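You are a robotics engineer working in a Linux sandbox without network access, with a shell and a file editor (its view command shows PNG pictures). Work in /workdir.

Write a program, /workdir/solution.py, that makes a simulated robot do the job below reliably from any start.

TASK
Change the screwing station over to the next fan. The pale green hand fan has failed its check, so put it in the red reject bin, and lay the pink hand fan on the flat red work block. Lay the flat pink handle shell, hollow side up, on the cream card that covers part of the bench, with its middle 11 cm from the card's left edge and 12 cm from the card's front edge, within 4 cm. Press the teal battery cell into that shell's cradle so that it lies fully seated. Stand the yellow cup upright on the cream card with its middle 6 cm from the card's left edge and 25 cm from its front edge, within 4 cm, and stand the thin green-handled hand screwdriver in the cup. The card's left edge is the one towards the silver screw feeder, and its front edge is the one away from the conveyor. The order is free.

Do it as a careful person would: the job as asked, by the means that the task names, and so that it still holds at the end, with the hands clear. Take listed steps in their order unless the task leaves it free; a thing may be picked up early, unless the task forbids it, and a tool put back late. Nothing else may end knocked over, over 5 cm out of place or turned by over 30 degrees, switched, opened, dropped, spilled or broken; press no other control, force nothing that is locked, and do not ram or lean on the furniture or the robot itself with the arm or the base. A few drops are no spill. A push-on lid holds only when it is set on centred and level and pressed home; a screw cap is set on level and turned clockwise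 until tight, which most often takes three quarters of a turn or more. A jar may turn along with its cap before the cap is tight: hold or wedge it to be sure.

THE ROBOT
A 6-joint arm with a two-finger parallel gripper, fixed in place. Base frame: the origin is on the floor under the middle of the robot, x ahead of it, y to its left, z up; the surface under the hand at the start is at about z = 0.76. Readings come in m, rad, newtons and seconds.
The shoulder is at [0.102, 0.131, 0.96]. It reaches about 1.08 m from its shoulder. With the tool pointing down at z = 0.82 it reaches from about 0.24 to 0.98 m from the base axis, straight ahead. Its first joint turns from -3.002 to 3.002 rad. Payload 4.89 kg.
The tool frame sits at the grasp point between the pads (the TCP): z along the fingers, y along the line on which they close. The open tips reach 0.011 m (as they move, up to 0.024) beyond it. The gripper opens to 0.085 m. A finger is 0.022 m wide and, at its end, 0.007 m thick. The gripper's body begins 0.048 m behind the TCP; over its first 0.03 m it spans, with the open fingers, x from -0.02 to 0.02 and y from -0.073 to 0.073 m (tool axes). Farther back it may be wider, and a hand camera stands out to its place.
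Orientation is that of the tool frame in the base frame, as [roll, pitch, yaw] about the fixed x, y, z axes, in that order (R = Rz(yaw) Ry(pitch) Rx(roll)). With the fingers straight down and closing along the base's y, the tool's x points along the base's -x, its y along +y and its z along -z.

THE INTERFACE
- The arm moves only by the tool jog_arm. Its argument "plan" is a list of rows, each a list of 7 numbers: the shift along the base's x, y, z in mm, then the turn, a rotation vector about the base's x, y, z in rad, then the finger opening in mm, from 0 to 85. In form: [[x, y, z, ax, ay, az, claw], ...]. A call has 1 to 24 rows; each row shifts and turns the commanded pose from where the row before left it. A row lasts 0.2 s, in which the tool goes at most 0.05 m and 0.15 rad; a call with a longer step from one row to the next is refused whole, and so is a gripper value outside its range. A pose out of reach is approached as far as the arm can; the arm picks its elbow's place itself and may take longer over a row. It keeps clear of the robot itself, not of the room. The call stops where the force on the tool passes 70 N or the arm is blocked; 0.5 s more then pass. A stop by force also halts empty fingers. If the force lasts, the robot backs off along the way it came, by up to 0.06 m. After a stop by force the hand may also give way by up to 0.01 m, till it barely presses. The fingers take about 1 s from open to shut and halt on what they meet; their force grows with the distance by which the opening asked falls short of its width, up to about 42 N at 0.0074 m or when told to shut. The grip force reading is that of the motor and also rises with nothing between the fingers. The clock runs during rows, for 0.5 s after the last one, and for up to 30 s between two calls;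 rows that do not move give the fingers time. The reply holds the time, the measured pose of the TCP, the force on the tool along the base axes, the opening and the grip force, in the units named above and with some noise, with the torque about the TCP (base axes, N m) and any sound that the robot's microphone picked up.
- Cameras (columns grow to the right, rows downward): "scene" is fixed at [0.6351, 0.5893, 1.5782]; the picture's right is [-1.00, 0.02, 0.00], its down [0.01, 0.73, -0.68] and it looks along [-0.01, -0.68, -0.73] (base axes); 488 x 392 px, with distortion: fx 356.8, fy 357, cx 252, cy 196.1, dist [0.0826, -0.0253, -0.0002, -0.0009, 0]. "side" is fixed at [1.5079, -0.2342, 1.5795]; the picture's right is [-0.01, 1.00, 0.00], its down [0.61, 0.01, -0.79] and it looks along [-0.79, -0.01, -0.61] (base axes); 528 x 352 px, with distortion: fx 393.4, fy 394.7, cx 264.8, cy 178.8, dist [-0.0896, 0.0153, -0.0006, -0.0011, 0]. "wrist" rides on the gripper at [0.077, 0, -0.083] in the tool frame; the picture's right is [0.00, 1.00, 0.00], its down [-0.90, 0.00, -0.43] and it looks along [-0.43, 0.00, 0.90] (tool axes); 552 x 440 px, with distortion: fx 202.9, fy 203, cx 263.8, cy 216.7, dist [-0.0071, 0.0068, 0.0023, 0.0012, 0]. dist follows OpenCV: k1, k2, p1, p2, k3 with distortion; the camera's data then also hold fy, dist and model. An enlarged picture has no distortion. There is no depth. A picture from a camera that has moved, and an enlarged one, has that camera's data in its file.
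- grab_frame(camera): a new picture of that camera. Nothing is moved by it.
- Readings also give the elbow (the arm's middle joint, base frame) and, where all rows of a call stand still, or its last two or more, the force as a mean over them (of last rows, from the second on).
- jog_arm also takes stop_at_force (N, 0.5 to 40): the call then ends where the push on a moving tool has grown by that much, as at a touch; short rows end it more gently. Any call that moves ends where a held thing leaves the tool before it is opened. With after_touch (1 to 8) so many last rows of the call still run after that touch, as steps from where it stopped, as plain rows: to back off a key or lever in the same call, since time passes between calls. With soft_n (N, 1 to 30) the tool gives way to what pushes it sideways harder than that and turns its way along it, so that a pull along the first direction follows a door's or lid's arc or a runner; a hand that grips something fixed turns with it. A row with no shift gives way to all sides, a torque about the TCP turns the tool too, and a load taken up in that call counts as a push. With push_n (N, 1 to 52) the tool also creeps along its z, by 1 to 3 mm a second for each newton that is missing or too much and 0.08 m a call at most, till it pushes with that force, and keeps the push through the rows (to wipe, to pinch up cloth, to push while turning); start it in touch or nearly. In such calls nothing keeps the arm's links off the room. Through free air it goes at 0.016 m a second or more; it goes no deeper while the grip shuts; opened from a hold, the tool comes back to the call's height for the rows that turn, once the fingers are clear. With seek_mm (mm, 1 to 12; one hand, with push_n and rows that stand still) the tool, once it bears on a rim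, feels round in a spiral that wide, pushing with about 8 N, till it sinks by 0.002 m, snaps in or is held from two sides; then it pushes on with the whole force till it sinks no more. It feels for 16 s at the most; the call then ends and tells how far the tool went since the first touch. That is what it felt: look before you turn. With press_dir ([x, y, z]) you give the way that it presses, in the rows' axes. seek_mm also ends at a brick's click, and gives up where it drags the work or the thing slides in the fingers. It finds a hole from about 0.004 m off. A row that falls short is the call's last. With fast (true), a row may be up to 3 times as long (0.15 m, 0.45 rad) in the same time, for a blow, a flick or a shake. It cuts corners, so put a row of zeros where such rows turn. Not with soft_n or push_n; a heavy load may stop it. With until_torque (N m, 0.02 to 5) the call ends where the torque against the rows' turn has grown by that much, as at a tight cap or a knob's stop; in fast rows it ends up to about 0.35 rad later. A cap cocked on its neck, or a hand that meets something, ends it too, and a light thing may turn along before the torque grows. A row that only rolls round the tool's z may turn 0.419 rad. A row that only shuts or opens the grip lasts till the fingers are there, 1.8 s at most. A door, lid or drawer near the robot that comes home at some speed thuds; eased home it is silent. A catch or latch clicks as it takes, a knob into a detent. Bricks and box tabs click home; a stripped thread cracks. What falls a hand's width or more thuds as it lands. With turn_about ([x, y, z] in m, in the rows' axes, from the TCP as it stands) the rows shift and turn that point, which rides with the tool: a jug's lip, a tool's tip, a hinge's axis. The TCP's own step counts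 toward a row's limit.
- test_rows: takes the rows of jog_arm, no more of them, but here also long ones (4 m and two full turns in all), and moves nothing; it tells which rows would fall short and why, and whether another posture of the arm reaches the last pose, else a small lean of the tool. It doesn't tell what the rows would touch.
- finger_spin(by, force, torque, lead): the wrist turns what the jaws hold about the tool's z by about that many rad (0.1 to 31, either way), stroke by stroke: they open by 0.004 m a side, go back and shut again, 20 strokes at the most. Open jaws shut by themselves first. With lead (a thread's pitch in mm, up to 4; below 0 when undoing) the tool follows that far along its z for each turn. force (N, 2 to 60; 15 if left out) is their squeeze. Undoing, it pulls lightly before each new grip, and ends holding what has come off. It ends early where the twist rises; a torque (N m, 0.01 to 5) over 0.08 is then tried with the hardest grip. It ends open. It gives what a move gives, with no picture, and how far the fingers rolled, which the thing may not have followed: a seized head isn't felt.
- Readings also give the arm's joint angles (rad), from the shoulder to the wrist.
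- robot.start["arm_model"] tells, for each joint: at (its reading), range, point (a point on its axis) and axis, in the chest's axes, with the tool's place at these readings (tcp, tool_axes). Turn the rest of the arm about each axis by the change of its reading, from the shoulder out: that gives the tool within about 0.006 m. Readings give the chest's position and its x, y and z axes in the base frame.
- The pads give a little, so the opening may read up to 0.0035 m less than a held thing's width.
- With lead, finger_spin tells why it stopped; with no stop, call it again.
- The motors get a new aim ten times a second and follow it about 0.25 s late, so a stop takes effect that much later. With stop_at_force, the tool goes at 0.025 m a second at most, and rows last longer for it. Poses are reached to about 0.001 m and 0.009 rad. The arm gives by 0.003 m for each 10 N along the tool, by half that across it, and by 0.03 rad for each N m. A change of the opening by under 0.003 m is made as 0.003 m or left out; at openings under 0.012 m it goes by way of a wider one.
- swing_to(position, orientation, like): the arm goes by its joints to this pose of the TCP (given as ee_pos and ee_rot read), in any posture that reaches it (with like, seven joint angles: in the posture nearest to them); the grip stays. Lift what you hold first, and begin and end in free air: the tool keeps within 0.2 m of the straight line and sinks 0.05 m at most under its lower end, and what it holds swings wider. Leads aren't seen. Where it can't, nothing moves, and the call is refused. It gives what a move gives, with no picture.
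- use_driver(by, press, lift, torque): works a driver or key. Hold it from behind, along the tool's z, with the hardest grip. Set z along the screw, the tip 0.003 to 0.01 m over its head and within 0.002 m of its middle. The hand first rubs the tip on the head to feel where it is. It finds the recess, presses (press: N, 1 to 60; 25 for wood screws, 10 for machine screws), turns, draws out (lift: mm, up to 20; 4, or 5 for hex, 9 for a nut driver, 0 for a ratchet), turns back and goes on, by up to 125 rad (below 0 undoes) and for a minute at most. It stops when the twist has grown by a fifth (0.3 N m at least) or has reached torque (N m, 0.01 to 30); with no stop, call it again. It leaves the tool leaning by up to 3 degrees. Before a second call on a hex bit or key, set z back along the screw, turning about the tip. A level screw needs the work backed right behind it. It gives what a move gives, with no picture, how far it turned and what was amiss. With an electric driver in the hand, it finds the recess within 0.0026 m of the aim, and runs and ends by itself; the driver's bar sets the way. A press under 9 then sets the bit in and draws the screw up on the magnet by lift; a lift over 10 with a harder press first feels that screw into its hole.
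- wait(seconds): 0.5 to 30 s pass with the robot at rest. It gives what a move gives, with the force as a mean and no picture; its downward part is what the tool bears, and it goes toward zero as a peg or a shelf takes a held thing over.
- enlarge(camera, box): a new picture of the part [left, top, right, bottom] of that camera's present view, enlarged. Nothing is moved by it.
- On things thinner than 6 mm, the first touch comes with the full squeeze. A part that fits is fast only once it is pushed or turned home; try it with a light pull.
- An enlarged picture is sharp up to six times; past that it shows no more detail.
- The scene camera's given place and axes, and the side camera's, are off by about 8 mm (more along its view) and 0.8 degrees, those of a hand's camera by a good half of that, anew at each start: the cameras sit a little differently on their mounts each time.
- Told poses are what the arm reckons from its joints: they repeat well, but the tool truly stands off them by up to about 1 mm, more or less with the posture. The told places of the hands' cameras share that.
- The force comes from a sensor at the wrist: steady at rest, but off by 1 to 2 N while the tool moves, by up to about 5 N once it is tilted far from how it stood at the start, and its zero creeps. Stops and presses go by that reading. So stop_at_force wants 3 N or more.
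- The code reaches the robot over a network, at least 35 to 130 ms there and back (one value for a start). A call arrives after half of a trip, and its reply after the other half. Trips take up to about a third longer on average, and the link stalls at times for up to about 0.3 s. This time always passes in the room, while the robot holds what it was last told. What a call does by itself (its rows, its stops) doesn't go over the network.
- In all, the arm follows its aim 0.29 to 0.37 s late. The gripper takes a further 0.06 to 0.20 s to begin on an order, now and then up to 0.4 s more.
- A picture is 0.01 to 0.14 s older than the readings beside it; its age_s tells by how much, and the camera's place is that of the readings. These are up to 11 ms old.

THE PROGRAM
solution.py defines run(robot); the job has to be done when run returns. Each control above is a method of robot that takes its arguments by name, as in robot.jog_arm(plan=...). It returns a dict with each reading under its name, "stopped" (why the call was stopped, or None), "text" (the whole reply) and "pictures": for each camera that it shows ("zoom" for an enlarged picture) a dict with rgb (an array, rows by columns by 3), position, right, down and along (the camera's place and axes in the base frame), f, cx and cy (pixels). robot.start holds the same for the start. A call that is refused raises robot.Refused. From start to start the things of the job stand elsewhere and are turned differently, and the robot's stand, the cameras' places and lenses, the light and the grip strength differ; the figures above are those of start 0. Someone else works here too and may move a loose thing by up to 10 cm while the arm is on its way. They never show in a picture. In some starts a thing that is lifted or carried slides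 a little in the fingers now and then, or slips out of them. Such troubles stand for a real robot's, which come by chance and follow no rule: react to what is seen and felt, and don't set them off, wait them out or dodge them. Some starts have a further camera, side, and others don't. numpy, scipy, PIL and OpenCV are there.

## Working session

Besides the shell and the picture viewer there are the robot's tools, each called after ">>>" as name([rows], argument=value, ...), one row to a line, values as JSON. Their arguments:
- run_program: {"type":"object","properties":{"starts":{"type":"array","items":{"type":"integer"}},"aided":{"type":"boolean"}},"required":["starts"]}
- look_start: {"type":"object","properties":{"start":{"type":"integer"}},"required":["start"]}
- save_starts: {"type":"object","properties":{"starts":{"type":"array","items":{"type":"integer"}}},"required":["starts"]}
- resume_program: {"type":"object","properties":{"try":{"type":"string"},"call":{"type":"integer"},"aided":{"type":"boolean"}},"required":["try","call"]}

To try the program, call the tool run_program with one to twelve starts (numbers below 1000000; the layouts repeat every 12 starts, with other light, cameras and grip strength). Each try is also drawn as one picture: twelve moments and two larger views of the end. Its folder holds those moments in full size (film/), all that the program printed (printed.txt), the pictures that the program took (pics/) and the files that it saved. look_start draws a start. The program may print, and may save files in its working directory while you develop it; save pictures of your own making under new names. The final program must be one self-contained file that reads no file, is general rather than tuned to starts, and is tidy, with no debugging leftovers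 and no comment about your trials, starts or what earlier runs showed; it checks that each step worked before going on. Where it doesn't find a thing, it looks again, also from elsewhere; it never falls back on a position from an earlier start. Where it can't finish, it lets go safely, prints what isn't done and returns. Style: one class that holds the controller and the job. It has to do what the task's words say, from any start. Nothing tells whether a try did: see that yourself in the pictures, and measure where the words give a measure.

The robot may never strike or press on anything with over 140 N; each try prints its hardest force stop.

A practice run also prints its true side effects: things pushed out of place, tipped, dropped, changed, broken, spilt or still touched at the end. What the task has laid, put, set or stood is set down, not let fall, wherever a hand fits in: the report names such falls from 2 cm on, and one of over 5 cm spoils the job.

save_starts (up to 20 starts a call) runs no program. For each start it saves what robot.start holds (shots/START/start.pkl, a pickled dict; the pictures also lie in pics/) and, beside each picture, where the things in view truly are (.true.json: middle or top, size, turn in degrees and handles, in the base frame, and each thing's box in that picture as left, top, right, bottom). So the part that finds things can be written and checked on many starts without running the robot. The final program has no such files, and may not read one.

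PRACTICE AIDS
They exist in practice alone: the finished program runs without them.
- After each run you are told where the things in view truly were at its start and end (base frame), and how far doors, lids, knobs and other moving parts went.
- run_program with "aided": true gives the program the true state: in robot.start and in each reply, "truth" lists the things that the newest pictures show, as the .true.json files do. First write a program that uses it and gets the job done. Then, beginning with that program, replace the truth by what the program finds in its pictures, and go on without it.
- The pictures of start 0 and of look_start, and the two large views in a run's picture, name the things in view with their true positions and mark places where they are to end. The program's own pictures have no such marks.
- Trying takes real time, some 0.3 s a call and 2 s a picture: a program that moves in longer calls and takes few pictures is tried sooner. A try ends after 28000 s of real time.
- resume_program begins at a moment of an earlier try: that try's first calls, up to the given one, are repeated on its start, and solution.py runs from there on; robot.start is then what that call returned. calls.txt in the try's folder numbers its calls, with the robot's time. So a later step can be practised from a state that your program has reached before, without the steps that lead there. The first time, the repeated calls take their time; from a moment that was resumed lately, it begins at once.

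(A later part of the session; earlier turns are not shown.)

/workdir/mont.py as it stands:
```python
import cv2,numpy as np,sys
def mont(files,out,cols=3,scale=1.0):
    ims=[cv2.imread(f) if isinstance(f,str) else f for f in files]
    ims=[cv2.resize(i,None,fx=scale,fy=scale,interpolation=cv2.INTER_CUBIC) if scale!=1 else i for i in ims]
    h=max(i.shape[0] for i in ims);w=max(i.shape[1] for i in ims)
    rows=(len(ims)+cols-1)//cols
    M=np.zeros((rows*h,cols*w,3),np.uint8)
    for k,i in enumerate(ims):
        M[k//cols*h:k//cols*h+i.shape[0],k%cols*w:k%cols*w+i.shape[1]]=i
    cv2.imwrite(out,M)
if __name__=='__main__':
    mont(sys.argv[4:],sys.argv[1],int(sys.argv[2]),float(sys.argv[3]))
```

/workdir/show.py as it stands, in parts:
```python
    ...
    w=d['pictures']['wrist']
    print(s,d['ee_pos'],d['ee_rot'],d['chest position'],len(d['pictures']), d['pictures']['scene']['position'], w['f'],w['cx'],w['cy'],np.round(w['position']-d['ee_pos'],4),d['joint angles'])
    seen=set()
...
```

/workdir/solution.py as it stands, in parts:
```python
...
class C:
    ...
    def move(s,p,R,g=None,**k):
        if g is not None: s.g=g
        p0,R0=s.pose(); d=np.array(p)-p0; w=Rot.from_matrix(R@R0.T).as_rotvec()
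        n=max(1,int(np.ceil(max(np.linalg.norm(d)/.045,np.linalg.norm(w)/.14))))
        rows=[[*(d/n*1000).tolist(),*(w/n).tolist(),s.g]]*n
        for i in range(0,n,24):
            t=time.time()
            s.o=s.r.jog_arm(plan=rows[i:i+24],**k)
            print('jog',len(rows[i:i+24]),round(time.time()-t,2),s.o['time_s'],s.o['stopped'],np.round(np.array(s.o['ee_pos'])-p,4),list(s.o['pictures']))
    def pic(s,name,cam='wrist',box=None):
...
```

View /workdir/v/a.png

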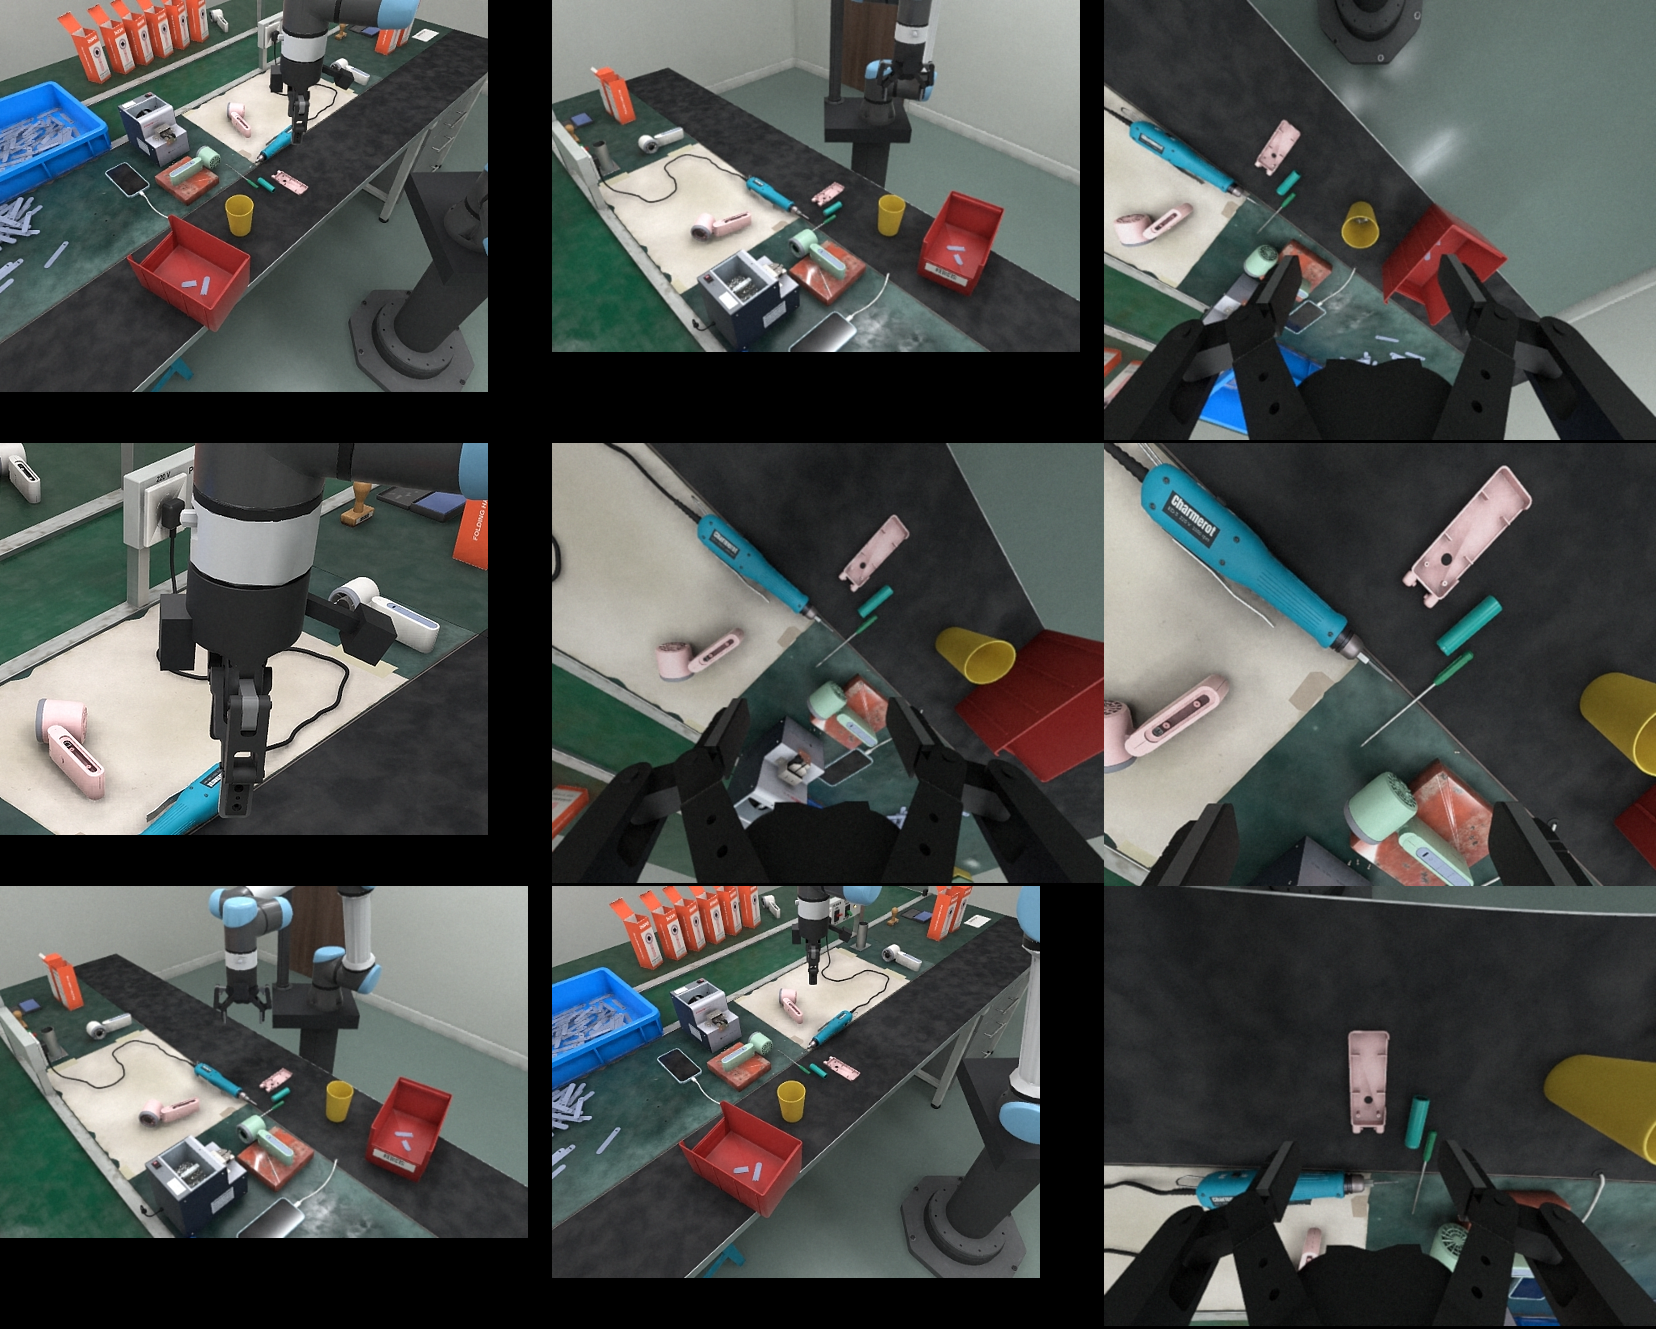

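View /workdir/v/b.png

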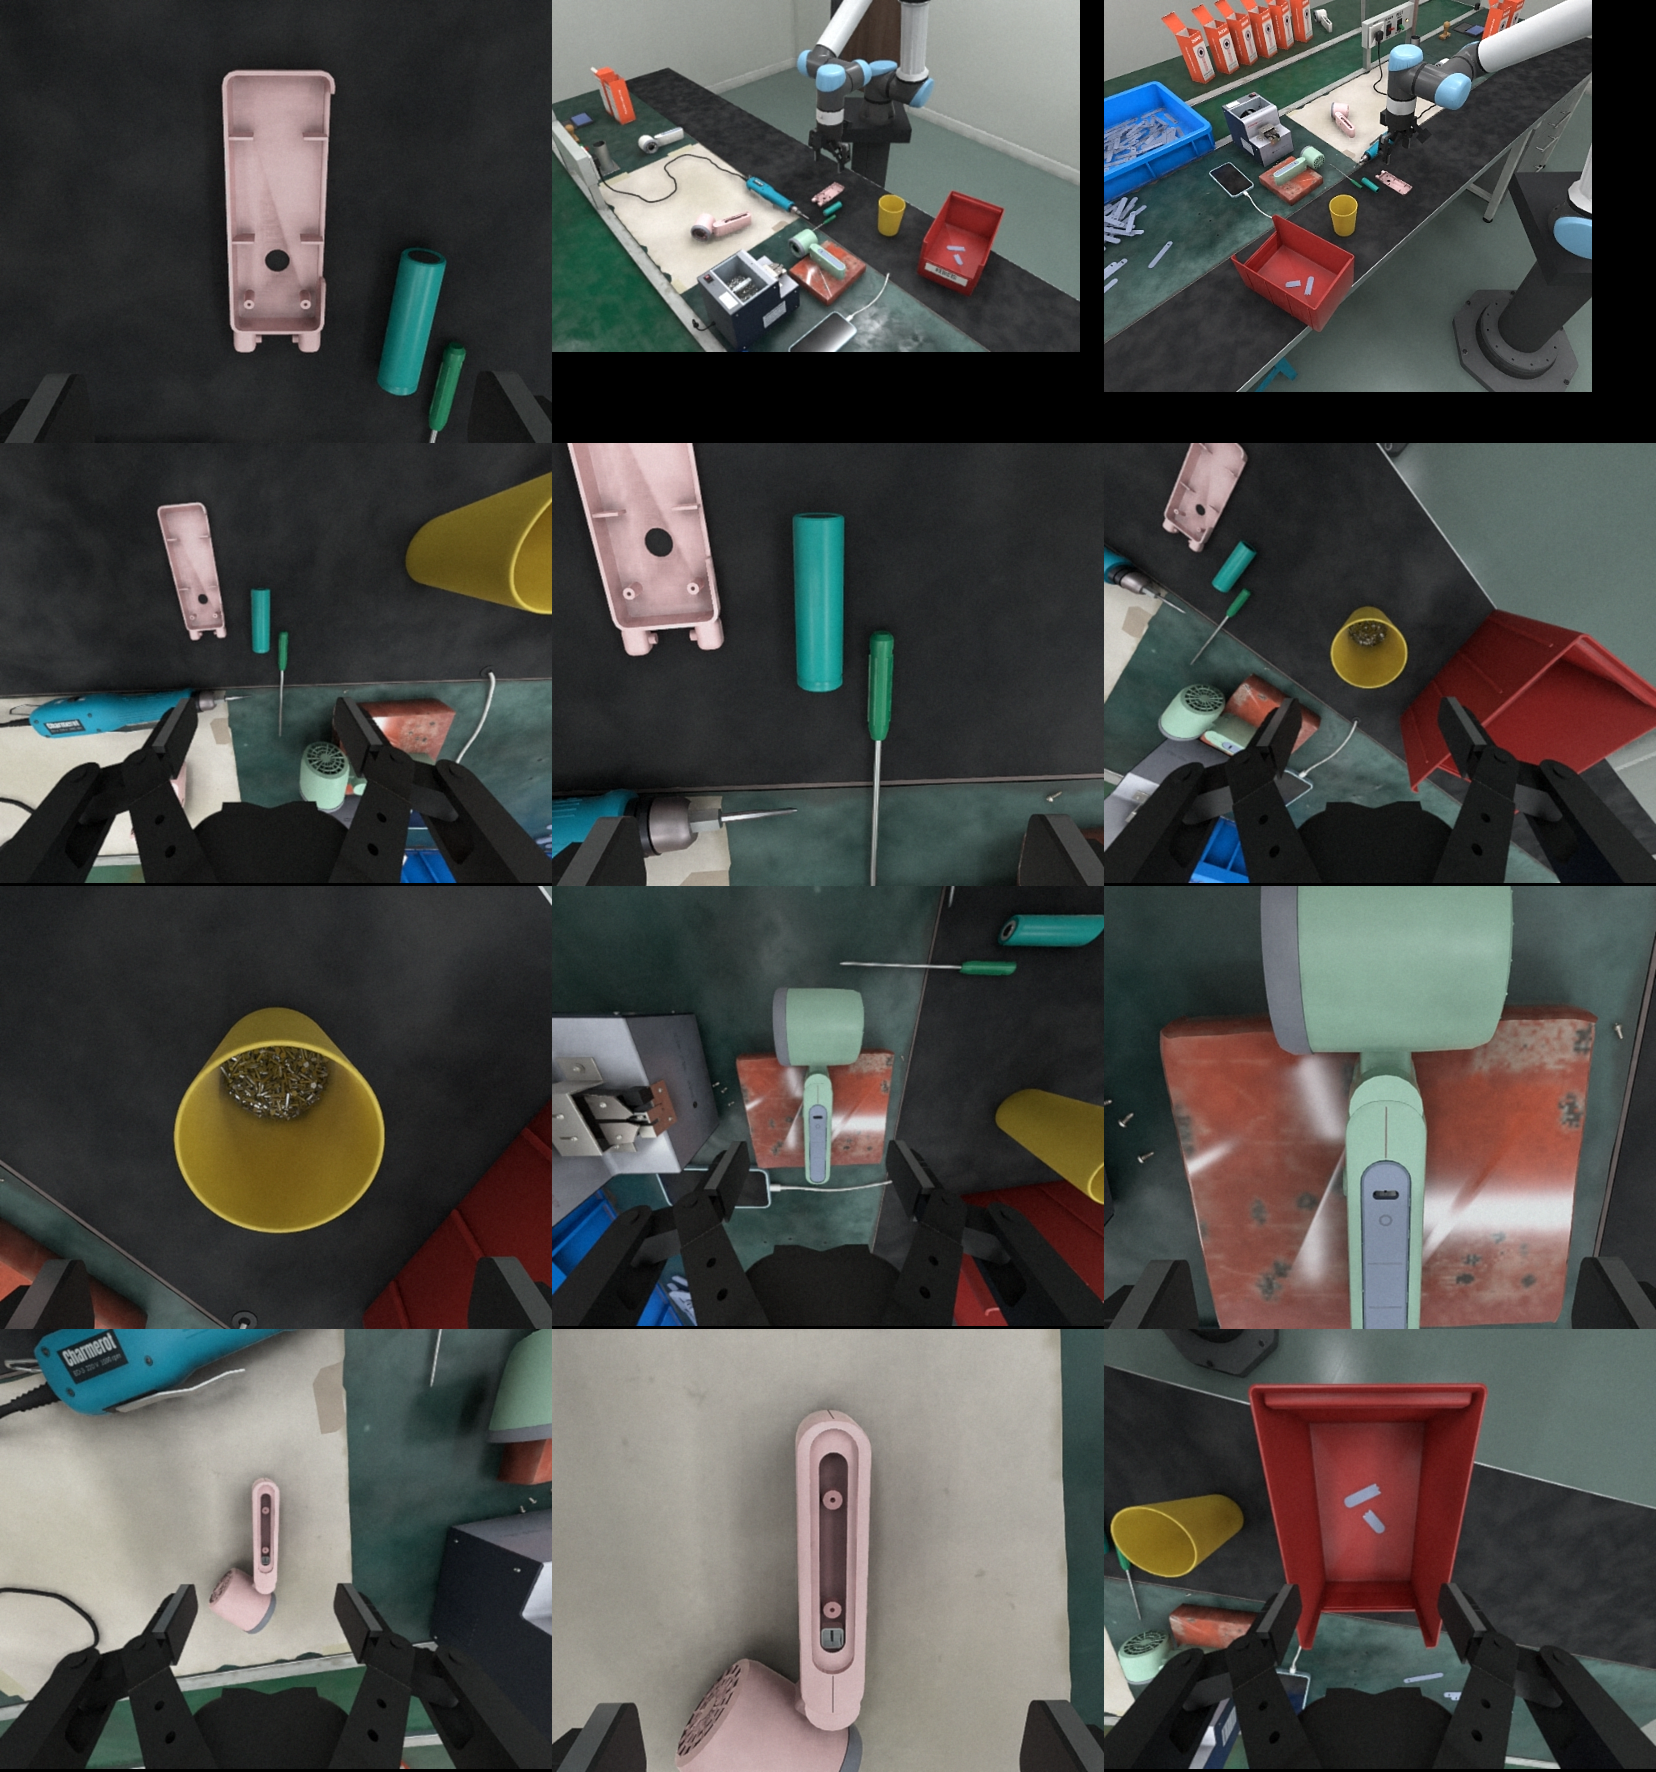

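```bash
cd /workdir; cat > devbase.py <<'E'
import numpy as np, pickle, time
from scipy.spatial.transform import Rotation as Rot
def down(yaw,pitch=0):
    "yaw deg: heading of tool -x; pitch>0 leans fingers towards the heading"
    return (Rot.from_euler('z',yaw,degrees=True)*Rot.from_euler('y',-pitch,degrees=True)*Rot.from_euler('xyz',[np.pi,0,np.pi])).as_matrix()
class C:
    def __init__(s,r):
        s.r=r; s.o=r.start; s.g=85; s.log=[]; s.truth=r.start.get('truth')
    def pose(s): return np.array(s.o['ee_pos']),Rot.from_euler('xyz',s.o['ee_rot']).as_matrix()
    def rep(s,tag):
        o=s.o
        extra={k:v for k,v in o.items() if k not in('text','pictures','truth','time_s','ee_pos','ee_rot','wrist_force','ft_torque','grip_width','grip_force','joint angles','elbow','chest position','chest axes','stopped',"joints allow a turn about the tool's z of")}
        print(tag,o['time_s'],o['stopped'],o['ee_pos'],o['ee_rot'],'F',o['wrist_force'],o['ft_torque'],'g',o['grip_width'],o['grip_force'],extra)
    def move(s,p,R=None,g=None,step=.045,**k):
        if g is not None: s.g=g
        p0,R0=s.pose()
        if R is None: R=R0
        d=np.array(p)-p0; w=Rot.from_matrix(R@R0.T).as_rotvec()
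        n=max(1,int(np.ceil(max(np.linalg.norm(d)/step,np.linalg.norm(w)/.14))))
        rows=[[*(d/n*1000).tolist(),*(w/n).tolist(),s.g]]*n
        for i in range(0,n,24):
            s.o=s.r.jog_arm(plan=rows[i:i+24],**k)
            s.rep('jog')
            if s.o['stopped']: break
    def rel(s,d,**k): s.move(s.pose()[0]+d,**k)
    def grip(s,g,n=1):
        s.g=g; s.o=s.r.jog_arm(plan=[[0,0,0,0,0,0,g]]*n); s.rep('grip %s'%g)
    def wait(s,t=.5):
        s.o=s.r.wait(seconds=t); s.rep('wait')
    def pic(s,name,cam='wrist',box=None):
        o=s.r.grab_frame(camera=cam) if box is None else s.r.enlarge(camera=cam,box=[int(b) for b in box])
        s.log.append((name,o,s.o)); s.truth=o.get('truth')
        return o
    def zoom(s,name,cam,p,half):
        c=s.cams[cam]; d=np.array(p)-c['position']; z=d@c['along']; u=c['cx']+c['f']*(d@c['right'])/z; v=c['cy']+c['f']*(d@c['down'])/z
        h=half*c['f']/z; H,W=c['rgb'].shape[:2]
        return s.pic(name,cam,[max(0,u-h),max(0,v-h),min(W,u+h),min(H,v+h)])
    def save(s): pickle.dump(s.log,open('log.pkl','wb'))
E
cat > e2.py <<'E'
def run(robot):
    c=C(robot); c.cams=robot.start['pictures']
    cam=c.cams['scene']
    ctr=cam['position']+cam['along']*0.6
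    z=cam['down']; y=-cam['along']; x=np.cross(y,z); R=np.stack([x,y,z],1); R=Rot.from_matrix(R).as_matrix()
    p=ctr+z*0.08
    c.move(p,R); c.zoom('xz','scene',ctr,0.12)
    c.zoom('xzw','scene',ctr,0.25)
    c.grip(0); c.zoom('xz0','scene',ctr,0.12)
    R2=R@Rot.from_euler('z',np.pi/2).as_matrix()
    c.move(p,R2)
    for g in (0,24,45,85):
        c.grip(g); c.zoom('yz%d'%g,'scene',ctr,0.12)
    c.move([0.6,-0.2,1.1],down(-45))
    c.move([0.62,-0.59,1.05],down(-45)); c.pic('card')
    c.move([0.60,-0.57,0.85],down(-45),g=85); c.pic('fing85')
    c.grip(45); c.pic('fing45')
    c.grip(18); c.pic('fing18')
    c.grip(0); c.pic('fing0')
    print(robot.test_rows(plan=[[400,0,0,0,0,0,0]]))
    c.save()
E
cat devbase.py e2.py > solution.py
```

```text
(no output)
```

>>> run_program(starts=[0], aided=true)

```text
start 0: the program ran to its end; ended at 24 s after 26 calls; force stops 0; side effects: none; picture: runs/003_start0/film.png
truly, at the start (base frame, m): finished hand fan middle [0.847, -0.214, 0.81], turned -135.0 degrees; reject bin top [0.786, 0.142, 0.764], turned 58.0 degrees; screwless hand fan middle [0.685, -0.485, 0.784], turned -57.0 degrees; red work block top [0.848, -0.212, 0.79], turned -135.0 degrees; handle shell middle [0.528, -0.206, 0.766], turned -42.0 degrees; cream card cover top [0.615, -0.587, 0.76], turned -135.0 degrees; battery cell middle [0.601, -0.194, 0.769], turned 43.0 degrees; handle shell top [0.517, -0.196, 0.762], turned -42.0 degrees; screw cup middle [0.678, -0.032, 0.81], turned 28.0 degrees; small screwdriver middle [0.68, -0.242, 0.764], turned -136.0 degrees; screw cup top [0.678, -0.032, 0.764], turned 28.0 degrees; reject bin middle [0.786, 0.142, 0.822], turned 58.0 degrees; broken strip middle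 [0.76, 0.149, 0.765], turned 83.0 degrees
truly, at the end (base frame, m): finished hand fan middle [0.847, -0.214, 0.81], turned -135.0 degrees; reject bin top [0.786, 0.142, 0.764], turned 58.0 degrees; screwless hand fan middle [0.685, -0.485, 0.784], turned -57.0 degrees; red work block top [0.848, -0.212, 0.79], turned -135.0 degrees; handle shell middle [0.528, -0.206, 0.766], turned -42.0 degrees; cream card cover top [0.615, -0.587, 0.76], turned -135.0 degrees; battery cell middle [0.601, -0.194, 0.769], turned 43.0 degrees; handle shell top [0.517, -0.196, 0.762], turned -42.0 degrees; screw cup middle [0.678, -0.032, 0.81], turned 28.0 degrees; small screwdriver middle [0.68, -0.242, 0.764], turned -136.0 degrees; screw cup top [0.678, -0.032, 0.764], turned 28.0 degrees; fan impeller middle [0.7, -0.565, 0.789], turned to -0.0 degrees (shut 0.0, open 360.0); fan head middle [0.706, -0.565, 0.789], turned to 40.0 degrees (shut 0.0, open 80.0); start lever middle [0.563, -0.417, 0.779], turned to -0.0 degrees (shut 0.0, open 6.0); electric screwdriver middle [0.542, -0.397, 0.779], turned -130.0 degrees; direction switch middle [0.499, -0.412, 0.78], slid to -0.0 (shut 0.0, open 0.008)
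truly, parts that move: driver bit turns from 0 (shut) to 360 (open) degrees: -0 at the start, -0 to -0 on the way, -0 at the end; fan impeller turns from 0 (shut) to 360 (open) degrees: 0 at the start, 0 to 0 on the way, -0 at the end; fan head turns from 0 (shut) to 80 (open) degrees: 0 at the start, 0 to 40 on the way, 40 at the end; start lever turns from 0 (shut) to 6 (open) degrees: -0 at the start, -0 to -0 on the way, -0 at the end; direction switch slides from 0 (shut) to 8 (open) mm: -0 at the start, -0 to -0 on the way, -0 at the end
 at the shoulder); short by 0.22 m and 0.0 rad; no clear posture reaches the last pose from here)', 'would fall short': 'row 1 (row 1: joint 3 at its end (1 is at the shoulder); short by 0.22 m and 0.0 rad; no clear posture reaches the last pose from here)', 'truth': [{'name': 'finished hand fan', 'centre': [0.847, -0.214, 0.81], 'size': [0.113, 0.024, 0.04], 'yaw': -135.0, 'tilt': 0, 'foot_top_z': [0.79, 0.83]}, {'name': 'reject bin', 'top': [0.786, 0.142, 0.764], 'size': [0.136, 0.221], 'yaw': 58.0}, {'name': 'screwless hand fan', 'centre': [0.685, -0.485, 0.784], 'size': [0.113, 0.024, 0.04], 'yaw': -57.0, 'tilt': 4, 'foot_top_z': [0.76, 0.807]}, {'name': 'red work block', 'top': [0.848, -0.212, 0.79], 'size': [0.135, 0.151], 'yaw': -135.0}, {'name': 'handle shell', 'centre': [0.528, -0.206, 0.766], 'size': [0.119, 0.04, 0.012], 'yaw': -42.0, 'tilt': 0, 'foot_top_z': [0.76, 0.772]}, {'name': 'cream card cover', 'top': [0.615, -0.587, 0.76], 'size': [0.4, 0.34], 'yaw': -135.0}, {'name': 'battery cell', 'centre': [0.601, -0.194, 0.769], 'size': [0.018, 0.018, 0.065], 'yaw': 43.0, 'tilt': 90, 'foot_top_z': [0.758, 0.78]}, {'name': 'handle shell', 'top': [0.517, -0.196, 0.762], 'size': [0.084, 0.019], 'yaw': -42.0}, {'name': 'screw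 cup', 'centre': [0.678, -0.032, 0.81], 'size': [0.074, 0.072, 0.1], 'yaw': 28.0, 'tilt': 0, 'foot_top_z': [0.76, 0.86]}, {'name': 'small screwdriver', 'centre': [0.68, -0.242, 0.764], 'size': [0.01, 0.009, 0.155], 'yaw': -136.0, 'tilt': 90, 'foot_top_z': [0.76, 0.769]}, {'name': 'screw cup', 'top': [0.678, -0.032, 0.764], 'size': [0.039, 0.039], 'yaw': 28.0}, {'name': 'fan impeller', 'centre': [0.7, -0.565, 0.789], 'moves': 'turns', 'axis': [0.99, -0.12, 0.0], 'pivot': [0.707, -0.566, 0.789], 'now': -0.0, 'shut_open': [0.0, 360.0]}, {'name': 'fan head', 'centre': [0.706, -0.565, 0.789], 'handles': [[0.707, -0.566, 0.789]], 'moves': 'turns', 'axis': [-0.01, -0.07, -1.0], 'pivot': [0.712, -0.525, 0.786], 'now': 40.0, 'shut_open': [0.0, 80.0]}, {'name': 'start lever', 'centre': [0.563, -0.417, 0.779], 'moves': 'turns', 'axis': [0.01, 0.01, 1.0], 'pivot': [0.527, -0.454, 0.78], 'now': -0.0, 'shut_open': [0.0, 6.0]}, {'name': 'electric screwdriver', 'centre': [0.542, -0.397, 0.779], 'size': [0.038, 0.046, 0.254], 'yaw': -130.0, 'tilt': 89, 'foot_top_z': [0.759, 0.8]}, {'name': 'direction switch', 'centre': [0.499, -0.412, 0.78], 'moves': 'slides', 'axis': [-0.64, -0.76, 0.01], 'now': -0.0, 'shut_open': [0.0, 0.008]}], 'pictures': {}}
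```

```bash
cd /workdir; cut -c1-220 runs/003_start0/printed.txt; python3 mont.py v/a.png 3 1.15 $(ls runs/003_start0/pics/*.png | sed -n 4,15p)
```

```text
jog 2.1 None [0.6292, 0.2386, 1.0854] [2.325, -0.006, 3.129] F [1.5, 0.8, 0.9] [-0.14, 0.2, 0.16] g 0.0853 0.1 {}
grip 0 4.3 None [0.6292, 0.2383, 1.0853] [2.321, -0.004, 3.127] F [1.3, 0.7, 1.0] [-0.15, 0.2, 0.14] g 0.0 30.5 {'mean force': [1.38, 0.56, 0.93]}
jog 7.5 None [0.629, 0.24, 1.0833] [3.141, -0.821, 1.557] F [1.1, 0.4, 0.2] [-0.04, 0.16, 0.12] g 0.0 30.7 {}
grip 0 8.4 None [0.629, 0.24, 1.0833] [3.138, -0.82, 1.56] F [1.1, 0.6, 0.1] [-0.05, 0.14, 0.12] g 0.0 31.1 {'mean force': [0.83, 0.16, 0.05]}
grip 24 9.8 None [0.629, 0.24, 1.0833] [3.138, -0.82, 1.56] F [0.6, 0.1, -0.1] [0.03, 0.11, 0.05] g 0.0241 0.0 {'mean force': [0.88, 0.2, 0.06]}
grip 45 11.2 None [0.629, 0.24, 1.0833] [3.138, -0.82, 1.56] F [0.7, 0.1, 0.0] [0.02, 0.12, 0.08] g 0.0447 0.1 {'mean force': [0.79, 0.2, 0.05]}
grip 85 12.8 None [0.629, 0.24, 1.0833] [3.138, -0.82, 1.56] F [1.1, 0.2, -0.1] [0.02, 0.15, 0.12] g 0.0847 0.0 {'mean force': [0.81, 0.2, 0.06]}
jog 15.5 None [0.5999, -0.2, 1.1007] [3.137, -0.004, 2.356] F [-0.6, 0.4, 0.7] [-0.08, -0.04, 0.01] g 0.0847 0.0 {}
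jog 18.0 None [0.6195, -0.5904, 1.0505] [-3.14, 0.002, 2.356] F [-0.4, 0.3, 1.0] [-0.06, -0.02, -0.03] g 0.0847 0.1 {}
jog 19.8 None [0.6002, -0.569, 0.8497] [-3.14, 0.002, 2.356] F [-0.2, 1.0, 0.4] [-0.12, 0.01, 0.0] g 0.0847 0.0 {}
grip 45 21.4 None [0.6002, -0.5689, 0.8499] [-3.138, 0.004, 2.356] F [-0.4, 0.6, 0.6] [-0.05, -0.03, 0.0] g 0.0447 0.1 {'mean force': [-0.28, 0.6, 0.58]}
grip 18 22.9 None [0.6002, -0.5689, 0.8499] [-3.138, 0.004, 2.356] F [-0.3, 0.1, 0.5] [0.03, 0.0, -0.01] g 0.018 0.1 {'mean force': [-0.3, 0.59, 0.58]}
grip 0 24.3 None [0.6002, -0.5689, 0.8499] [-3.138, 0.004, 2.356] F [-0.4, 0.7, 0.9] [-0.07, -0.01, 0.0] g 0.0 34.2 {'mean force': [-0.27, 0.58, 0.59]}
{'stopped': None, 'text': 'would fall short: row 1 (row 1: joint 3 at its end (1 is at the shoulder); short by 0.22 m and 0.0 rad; no clear posture reaches the last pose from here)', 'would fall short': 'row 1 (row 1: jo
```

View /workdir/v/a.png

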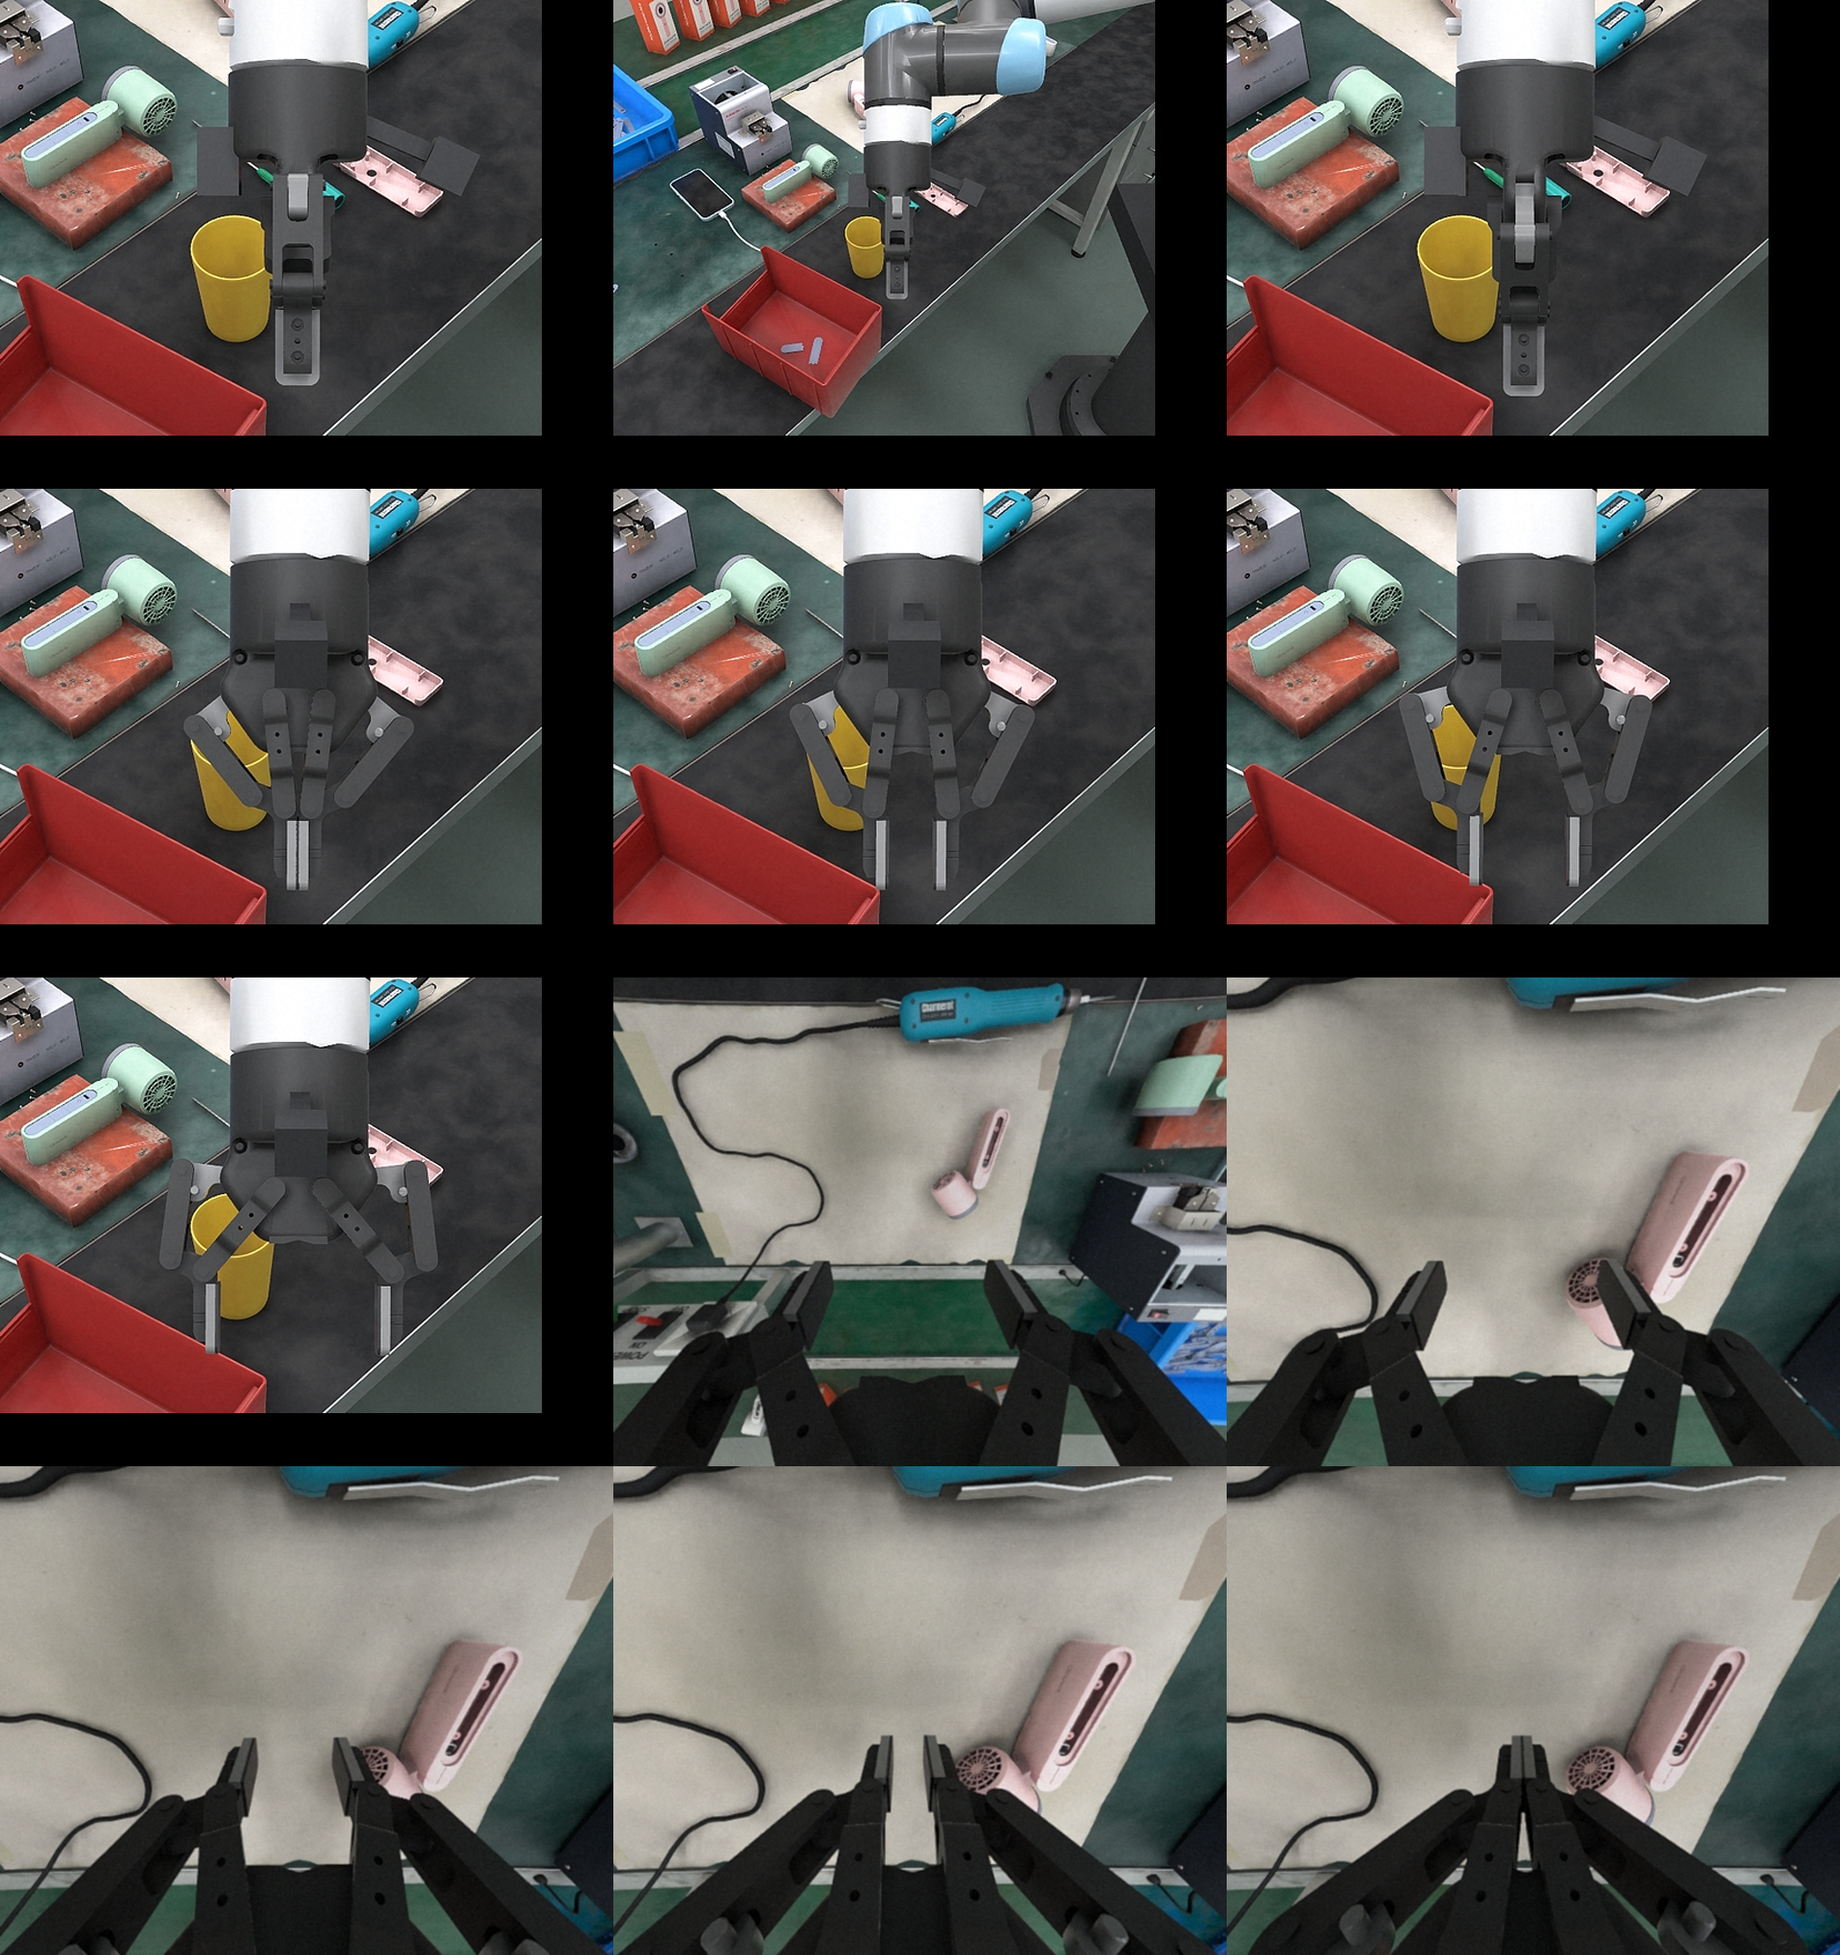

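```bash
cd /workdir; cat > e3.py <<'E'
def tip(g): return 0.024-0.0571+np.sqrt(0.0571**2-(g/2000-0.006)**2)
def U(a): return np.array([np.cos(np.radians(a)),np.sin(np.radians(a)),0])
Z=np.array([0,0,1.])
def tr(c,*names):
    for t in c.truth or []:
        if t['name'] in names: print('   TRUE',t)
def run(robot):
    c=C(robot); c.cams=robot.start['pictures']
    def both(n,p,h=.12,*names):
        c.pic(n); c.zoom(n+'s','side',p,h); tr(c,*names)
    # table touch
    c.move([.5,-.12,.80],down(0),g=0); c.move([.5,-.12,.775],step=.002,stop_at_force=4); c.wait(); c.rel(Z*.002); c.wait(); c.rel(Z*.2)
    # green fan
    f=np.array([.847,-.214,.81])
    c.move(f+Z*.15,down(45),g=44); both('g0',f)
    c.move(f+Z*(.02-.016+tip(24))); c.grip(10); c.wait(); both('g1',f)
    c.rel(Z*.03); c.wait(1); c.rel(Z*.11); both('g2',f+Z*.14,.12,'finished hand fan')
    b=np.array([.786,.142,.97])+U(-32)*.03
    c.move(b,down(-32,10)); both('g3',b)
    c.move(b-Z*.11); c.move(b-Z*.16,step=.002,stop_at_force=4); both('g4',b-Z*.15,.15,'finished hand fan')
    c.grip(36); c.rel(Z*.14); both('g5',b-Z*.15,.15,'finished hand fan','reject bin')
    # pink
    f=np.array([.685,-.485,.784])
    c.move(f+Z*.19,down(-57),g=44); c.move(f+Z*(.02-.022+tip(24))); c.grip(10); c.wait(); both('p1',f)
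    c.rel(Z*.03); c.wait(1); c.rel(Z*.07); both('p2',f+Z*.1,.12,'screwless hand fan')
    b=np.array([.848,-.212,.905])-U(-45)*.03
    c.move([.72,-.3,.905],down(-45)); c.move(b); both('p3',b); c.move(b-Z*.06);c.move(b-Z*.09,step=.002,stop_at_force=4)
    c.grip(44); c.rel(Z*.12); both('p4',b-Z*.1,.12,'screwless hand fan','red work block')
    # shell
    f=np.array([.528,-.206,.76])
    c.move(f+Z*.17,down(-42),g=60); c.move(f+Z*(.002+tip(40))); c.grip(34); c.wait(); both('s1',f,.07)
    c.rel(Z*.07); both('s2',f+Z*.07,.07,'handle shell')
    b=np.array([.636,-.452,.76])
    c.move(b+Z*.095,down(45)); c.move(b+Z*.03); c.move(b+Z*.015,step=.001,stop_at_force=4); c.grip(56); c.rel(Z*.08); both('s3',b,.07,'handle shell')
    cr=[t for t in c.truth if t['name']=='handle shell' and 'centre' in t][0]
    # battery
    f=np.array([.601,-.194,.76])
    c.move(f+Z*.11,down(-47),g=34); c.move(f+Z*(.004+tip(18))); c.grip(8); c.wait(); both('b1',f,.07)
    c.rel(Z*.07); both('b2',f+Z*.07,.07,'battery cell')
    b=np.array(cr['centre'])-U(cr['yaw'])*.015; b[2]=.76
    c.move(b+Z*.1,down(cr['yaw'])); c.move(b+Z*.045); both('b3',b,.07); c.pic('b3z','wrist',[210,190,320,320])
    c.move(b+Z*.02,step=.001,stop_at_force=4); c.wait(); both('b4',b,.07,'battery cell','handle shell')
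    for i in range(10):
        c.o=robot.jog_arm(plan=[[0,0,-1,0,0,0,8]]); c.rep('press')
    both('b5',b,.07,'battery cell','handle shell')
    c.o=robot.jog_arm(plan=[[0,0,6,0,0,0,8]]); c.rep('ease')
    c.grip(22); c.rel(Z*.03); c.grip(85); both('b6',b,.07,'battery cell','handle shell'); c.pic('b6z','wrist',[190,150,340,320])
    c.grip(0); c.move(b+Z*.03,step=.001,stop_at_force=30); c.wait(); c.rel(Z*.08,g=85); both('b7',b,.07,'battery cell','handle shell')
    # cup
    f=np.array([.678,-.032,.86])
    c.rel(Z*.08); c.move(f+Z*.08,down(0,12)); both('c0',f); c.move(f-Z*.012); c.grip(68); c.wait(); both('c1',f)
    c.rel(Z*.03); c.wait(1); c.rel(Z*.08); both('c2',f+Z*.1,.12,'screw cup')
    b=np.array([.764,-.509,.86])
    c.move(b+Z*.1,down(-45,12)); c.move(b); c.move(b-Z*.03,step=.001,stop_at_force=4); c.grip(85); c.rel(Z*.1); both('c3',b,.12,'screw cup')
    # screwdriver
    f=np.array([.68,-.242,.7645])-U(-46)*.055
    c.move([.68,-.3,.95],down(40)); R=down(134,-25); p=f-R[:,2]*(tip(9)-.001)+Z*.001
    c.move(p+Z*.1,R,g=30); both('d0',f); c.move(p+Z*.005); c.move(p-Z*.01,step=.001,stop_at_force=4); c.wait(); c.rel(Z*.002); both('d1',f,.07); c.grip(0); c.wait(); c.rel(Z*.05); both('d2',f+Z*.05,.1,'small screwdriver')
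    c.rel(Z*.2); c.move([.68,-.35,1.03],down(40,0)); c.move([.7,-.45,1.03],down(-45,65)); both('d3',[.7,-.45,.98],.12,'small screwdriver')
    c.save()
E
cat devbase.py e3.py > solution.py
```

```text
(no output)
```

>>> run_program(starts=[0], aided=true)

```text
start 0: the program ran to its end; ended at 165 s after 152 calls; force stops 0; side effects: small driver is still touched; picture: runs/004_start0/film.png
truly, at the start (base frame, m): finished hand fan middle [0.847, -0.214, 0.81], turned -135.0 degrees; reject bin top [0.786, 0.142, 0.764], turned 58.0 degrees; screwless hand fan middle [0.685, -0.485, 0.784], turned -57.0 degrees; red work block top [0.848, -0.212, 0.79], turned -135.0 degrees; handle shell middle [0.528, -0.206, 0.766], turned -42.0 degrees; cream card cover top [0.615, -0.587, 0.76], turned -135.0 degrees; battery cell middle [0.601, -0.194, 0.769], turned 43.0 degrees; handle shell top [0.517, -0.196, 0.762], turned -42.0 degrees; screw cup middle [0.678, -0.032, 0.81], turned 28.0 degrees; small screwdriver middle [0.68, -0.242, 0.764], turned -136.0 degrees; screw cup top [0.678, -0.032, 0.764], turned 28.0 degrees; reject bin middle [0.786, 0.142, 0.822], turned 58.0 degrees; broken strip middle [0.76, 0.149, 0.765], turned 83.0 degrees
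truly, at the end (base frame, m): finished hand fan middle [0.822, 0.121, 0.787], turned 150.0 degrees; reject bin top [0.786, 0.142, 0.764], turned 58.0 degrees; screwless hand fan middle [0.826, -0.191, 0.813], turned -45.0 degrees; red work block top [0.848, -0.212, 0.79], turned -135.0 degrees; handle shell middle [0.638, -0.454, 0.766], turned 45.0 degrees; cream card cover top [0.615, -0.587, 0.76], turned -135.0 degrees; battery cell middle [0.627, -0.464, 0.771], turned 135.0 degrees; handle shell top [0.627, -0.465, 0.762], turned 45.0 degrees; screw cup middle [0.765, -0.51, 0.81], turned -18.0 degrees; small screwdriver middle [0.716, -0.466, 0.965], turned 44.0 degrees; screw cup top [0.765, -0.51, 0.764], turned -18.0 degrees; start lever middle [0.563, -0.417, 0.779], turned to -0.0 degrees (shut 0.0, open 6.0); electric screwdriver middle [0.542, -0.397, 0.779], turned -130.0 degrees; driver bit middle [0.631, -0.292, 0.777], turned to -0.0 degrees (shut 0.0, open 360.0); feeder switch middle [0.987, -0.467, 0.915], turned to 12.0 degrees (shut -12.0, open 12.0); rail brush middle [0.98, -0.4, 0.884], turned to -0.0 degrees (shut -30.0, open 30.0)
truly, parts that move: driver bit turns from 0 (shut) to 360 (open) degrees: -0 at the start, -0 to -0 on the way, -0 at the end; direction switch slides from 0 (shut) to 8 (open) mm: -0 at the start, -0 to -0 on the way, -0 at the end; start lever turns from 0 (shut) to 6 (open) degrees: -0 at the start, -0 to -0 on the way, -0 at the end; fan impeller turns from 0 (shut) to 360 (open) degrees: 0 at the start, 0 to 1.69499e+06 on the way, 1.69499e+06 at the end; fan head turns from 0 (shut) to 80 (open) degrees: 0 at the start, 0 to 40.3 on the way, 40.3 at the end; rail brush turns from -30 (shut) to 30 (open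) degrees: -0 at the start, -0 to -0 on the way, -0 at the end; fan button slides from 0 (shut) to 1 (open) mm: -0 at the start, -0 to 1.4 on the way, -0 at the end; feeder switch turns from -12 (shut) to 12 (open) degrees: 12 at the start, 12 to 12 on the way, 12 at the end
one [0.7644, -0.5093, 0.9488] [-3.141, 0.214, 2.358] F [-0.7, 0.6, 0.8] [-0.07, -0.04, -0.04] g 0.0853 0.0 {}
   TRUE {'name': 'screw cup', 'centre': [0.765, -0.51, 0.81], 'size': [0.074, 0.072, 0.1], 'yaw': -18.0, 'tilt': 0, 'foot_top_z': [0.76, 0.86]}
   TRUE {'name': 'screw cup', 'top': [0.765, -0.51, 0.764], 'size': [0.039, 0.039], 'yaw': -18.0}
jog 143.6 None [0.6796, -0.3, 0.9494] [-3.141, -0.007, -2.449] F [-0.5, -0.1, 0.5] [0.03, -0.03, 0.01] g 0.0853 0.1 {}
jog 146.9 None [0.6357, -0.1955, 0.8864] [3.14, -0.431, -0.798] F [-0.7, -0.3, 0.7] [0.04, -0.05, 0.02] g 0.0296 0.1 {}
jog 148.3 None [0.6351, -0.1958, 0.7903] [3.14, -0.429, -0.801] F [-0.5, -0.1, 1.1] [0.04, 0.04, 0.03] g 0.0296 0.1 {}
jog 150.4 stopped in row 7: the force on the tool changed by as much as was asked; the commanded pose now lies on the row's line, as far along as the tool got [0.6351, -0.1959, 0.7859] [-3.141, -0.429, -0.801] F [-1.3, 0.1, 1.8] [0.07, -0.04, 0.06] g 0.0296 0.2 {'stopped in row 7': "the force on the tool changed by as much as was asked; the commanded pose now lies on the row's line, as far along as the tool got"}
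wait 151.4 None [0.6351, -0.196, 0.7859] [3.14, -0.429, -0.801] F [-1.3, -0.3, 1.4] [0.07, -0.07, 0.07] g 0.0296 0.1 {'mean force': [-1.14, -0.22, 1.4]}
jog 152.3 None [0.6349, -0.1957, 0.788] [3.14, -0.429, -0.801] F [-1.4, -0.7, 0.9] [0.12, -0.1, 0.08] g 0.0296 0.1 {}
grip 0 154.0 None [0.6349, -0.1957, 0.788] [3.14, -0.429, -0.801] F [-1.1, -0.2, 1.1] [0.06, -0.05, 0.04] g 0.0099 41.4 {'mean force': [-1.21, -0.32, 1.0]}
wait 155.0 None [0.6349, -0.1957, 0.788] [3.14, -0.429, -0.801] F [-1.4, -0.5, 1.2] [0.11, -0.1, 0.08] g 0.0099 41.8 {'mean force': [-1.24, -0.35, 1.02]}
jog 156.1 None [0.6352, -0.1957, 0.8384] [3.14, -0.429, -0.801] F [-1.4, 0.2, -0.1] [-0.07, -0.14, 0.01] g 0.0099 42.5 {}
   TRUE {'name': 'small screwdriver', 'centre': [0.681, -0.242, 0.815], 'size': [0.01, 0.009, 0.155], 'yaw': -136.0, 'tilt': 90, 'foot_top_z': [0.81, 0.819]}
jog 158.0 None [0.6347, -0.1956, 1.0378] [3.14, -0.429, -0.801] F [-0.6, -0.8, 0.9] [0.13, 0.0, 0.04] g 0.0099 41.7 {}
jog 161.4 None [0.6807, -0.3506, 1.03] [3.14, -0.005, -2.447] F [-0.1, 0.9, 0.6] [-0.14, 0.04, 0.01] g 0.0099 41.8 {}
jog 164.7 None [0.6996, -0.4488, 1.0302] [-3.14, 1.138, 2.356] F [-0.7, -0.5, 0.6] [0.05, 0.05, 0.09] g 0.0099 41.8 {}
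   TRUE {'name': 'small screwdriver', 'centre': [0.716, -0.466, 0.965], 'size': [0.01, 0.009, 0.155], 'yaw': 44.0, 'tilt': 0, 'foot_top_z': [0.887, 1.042]}
```

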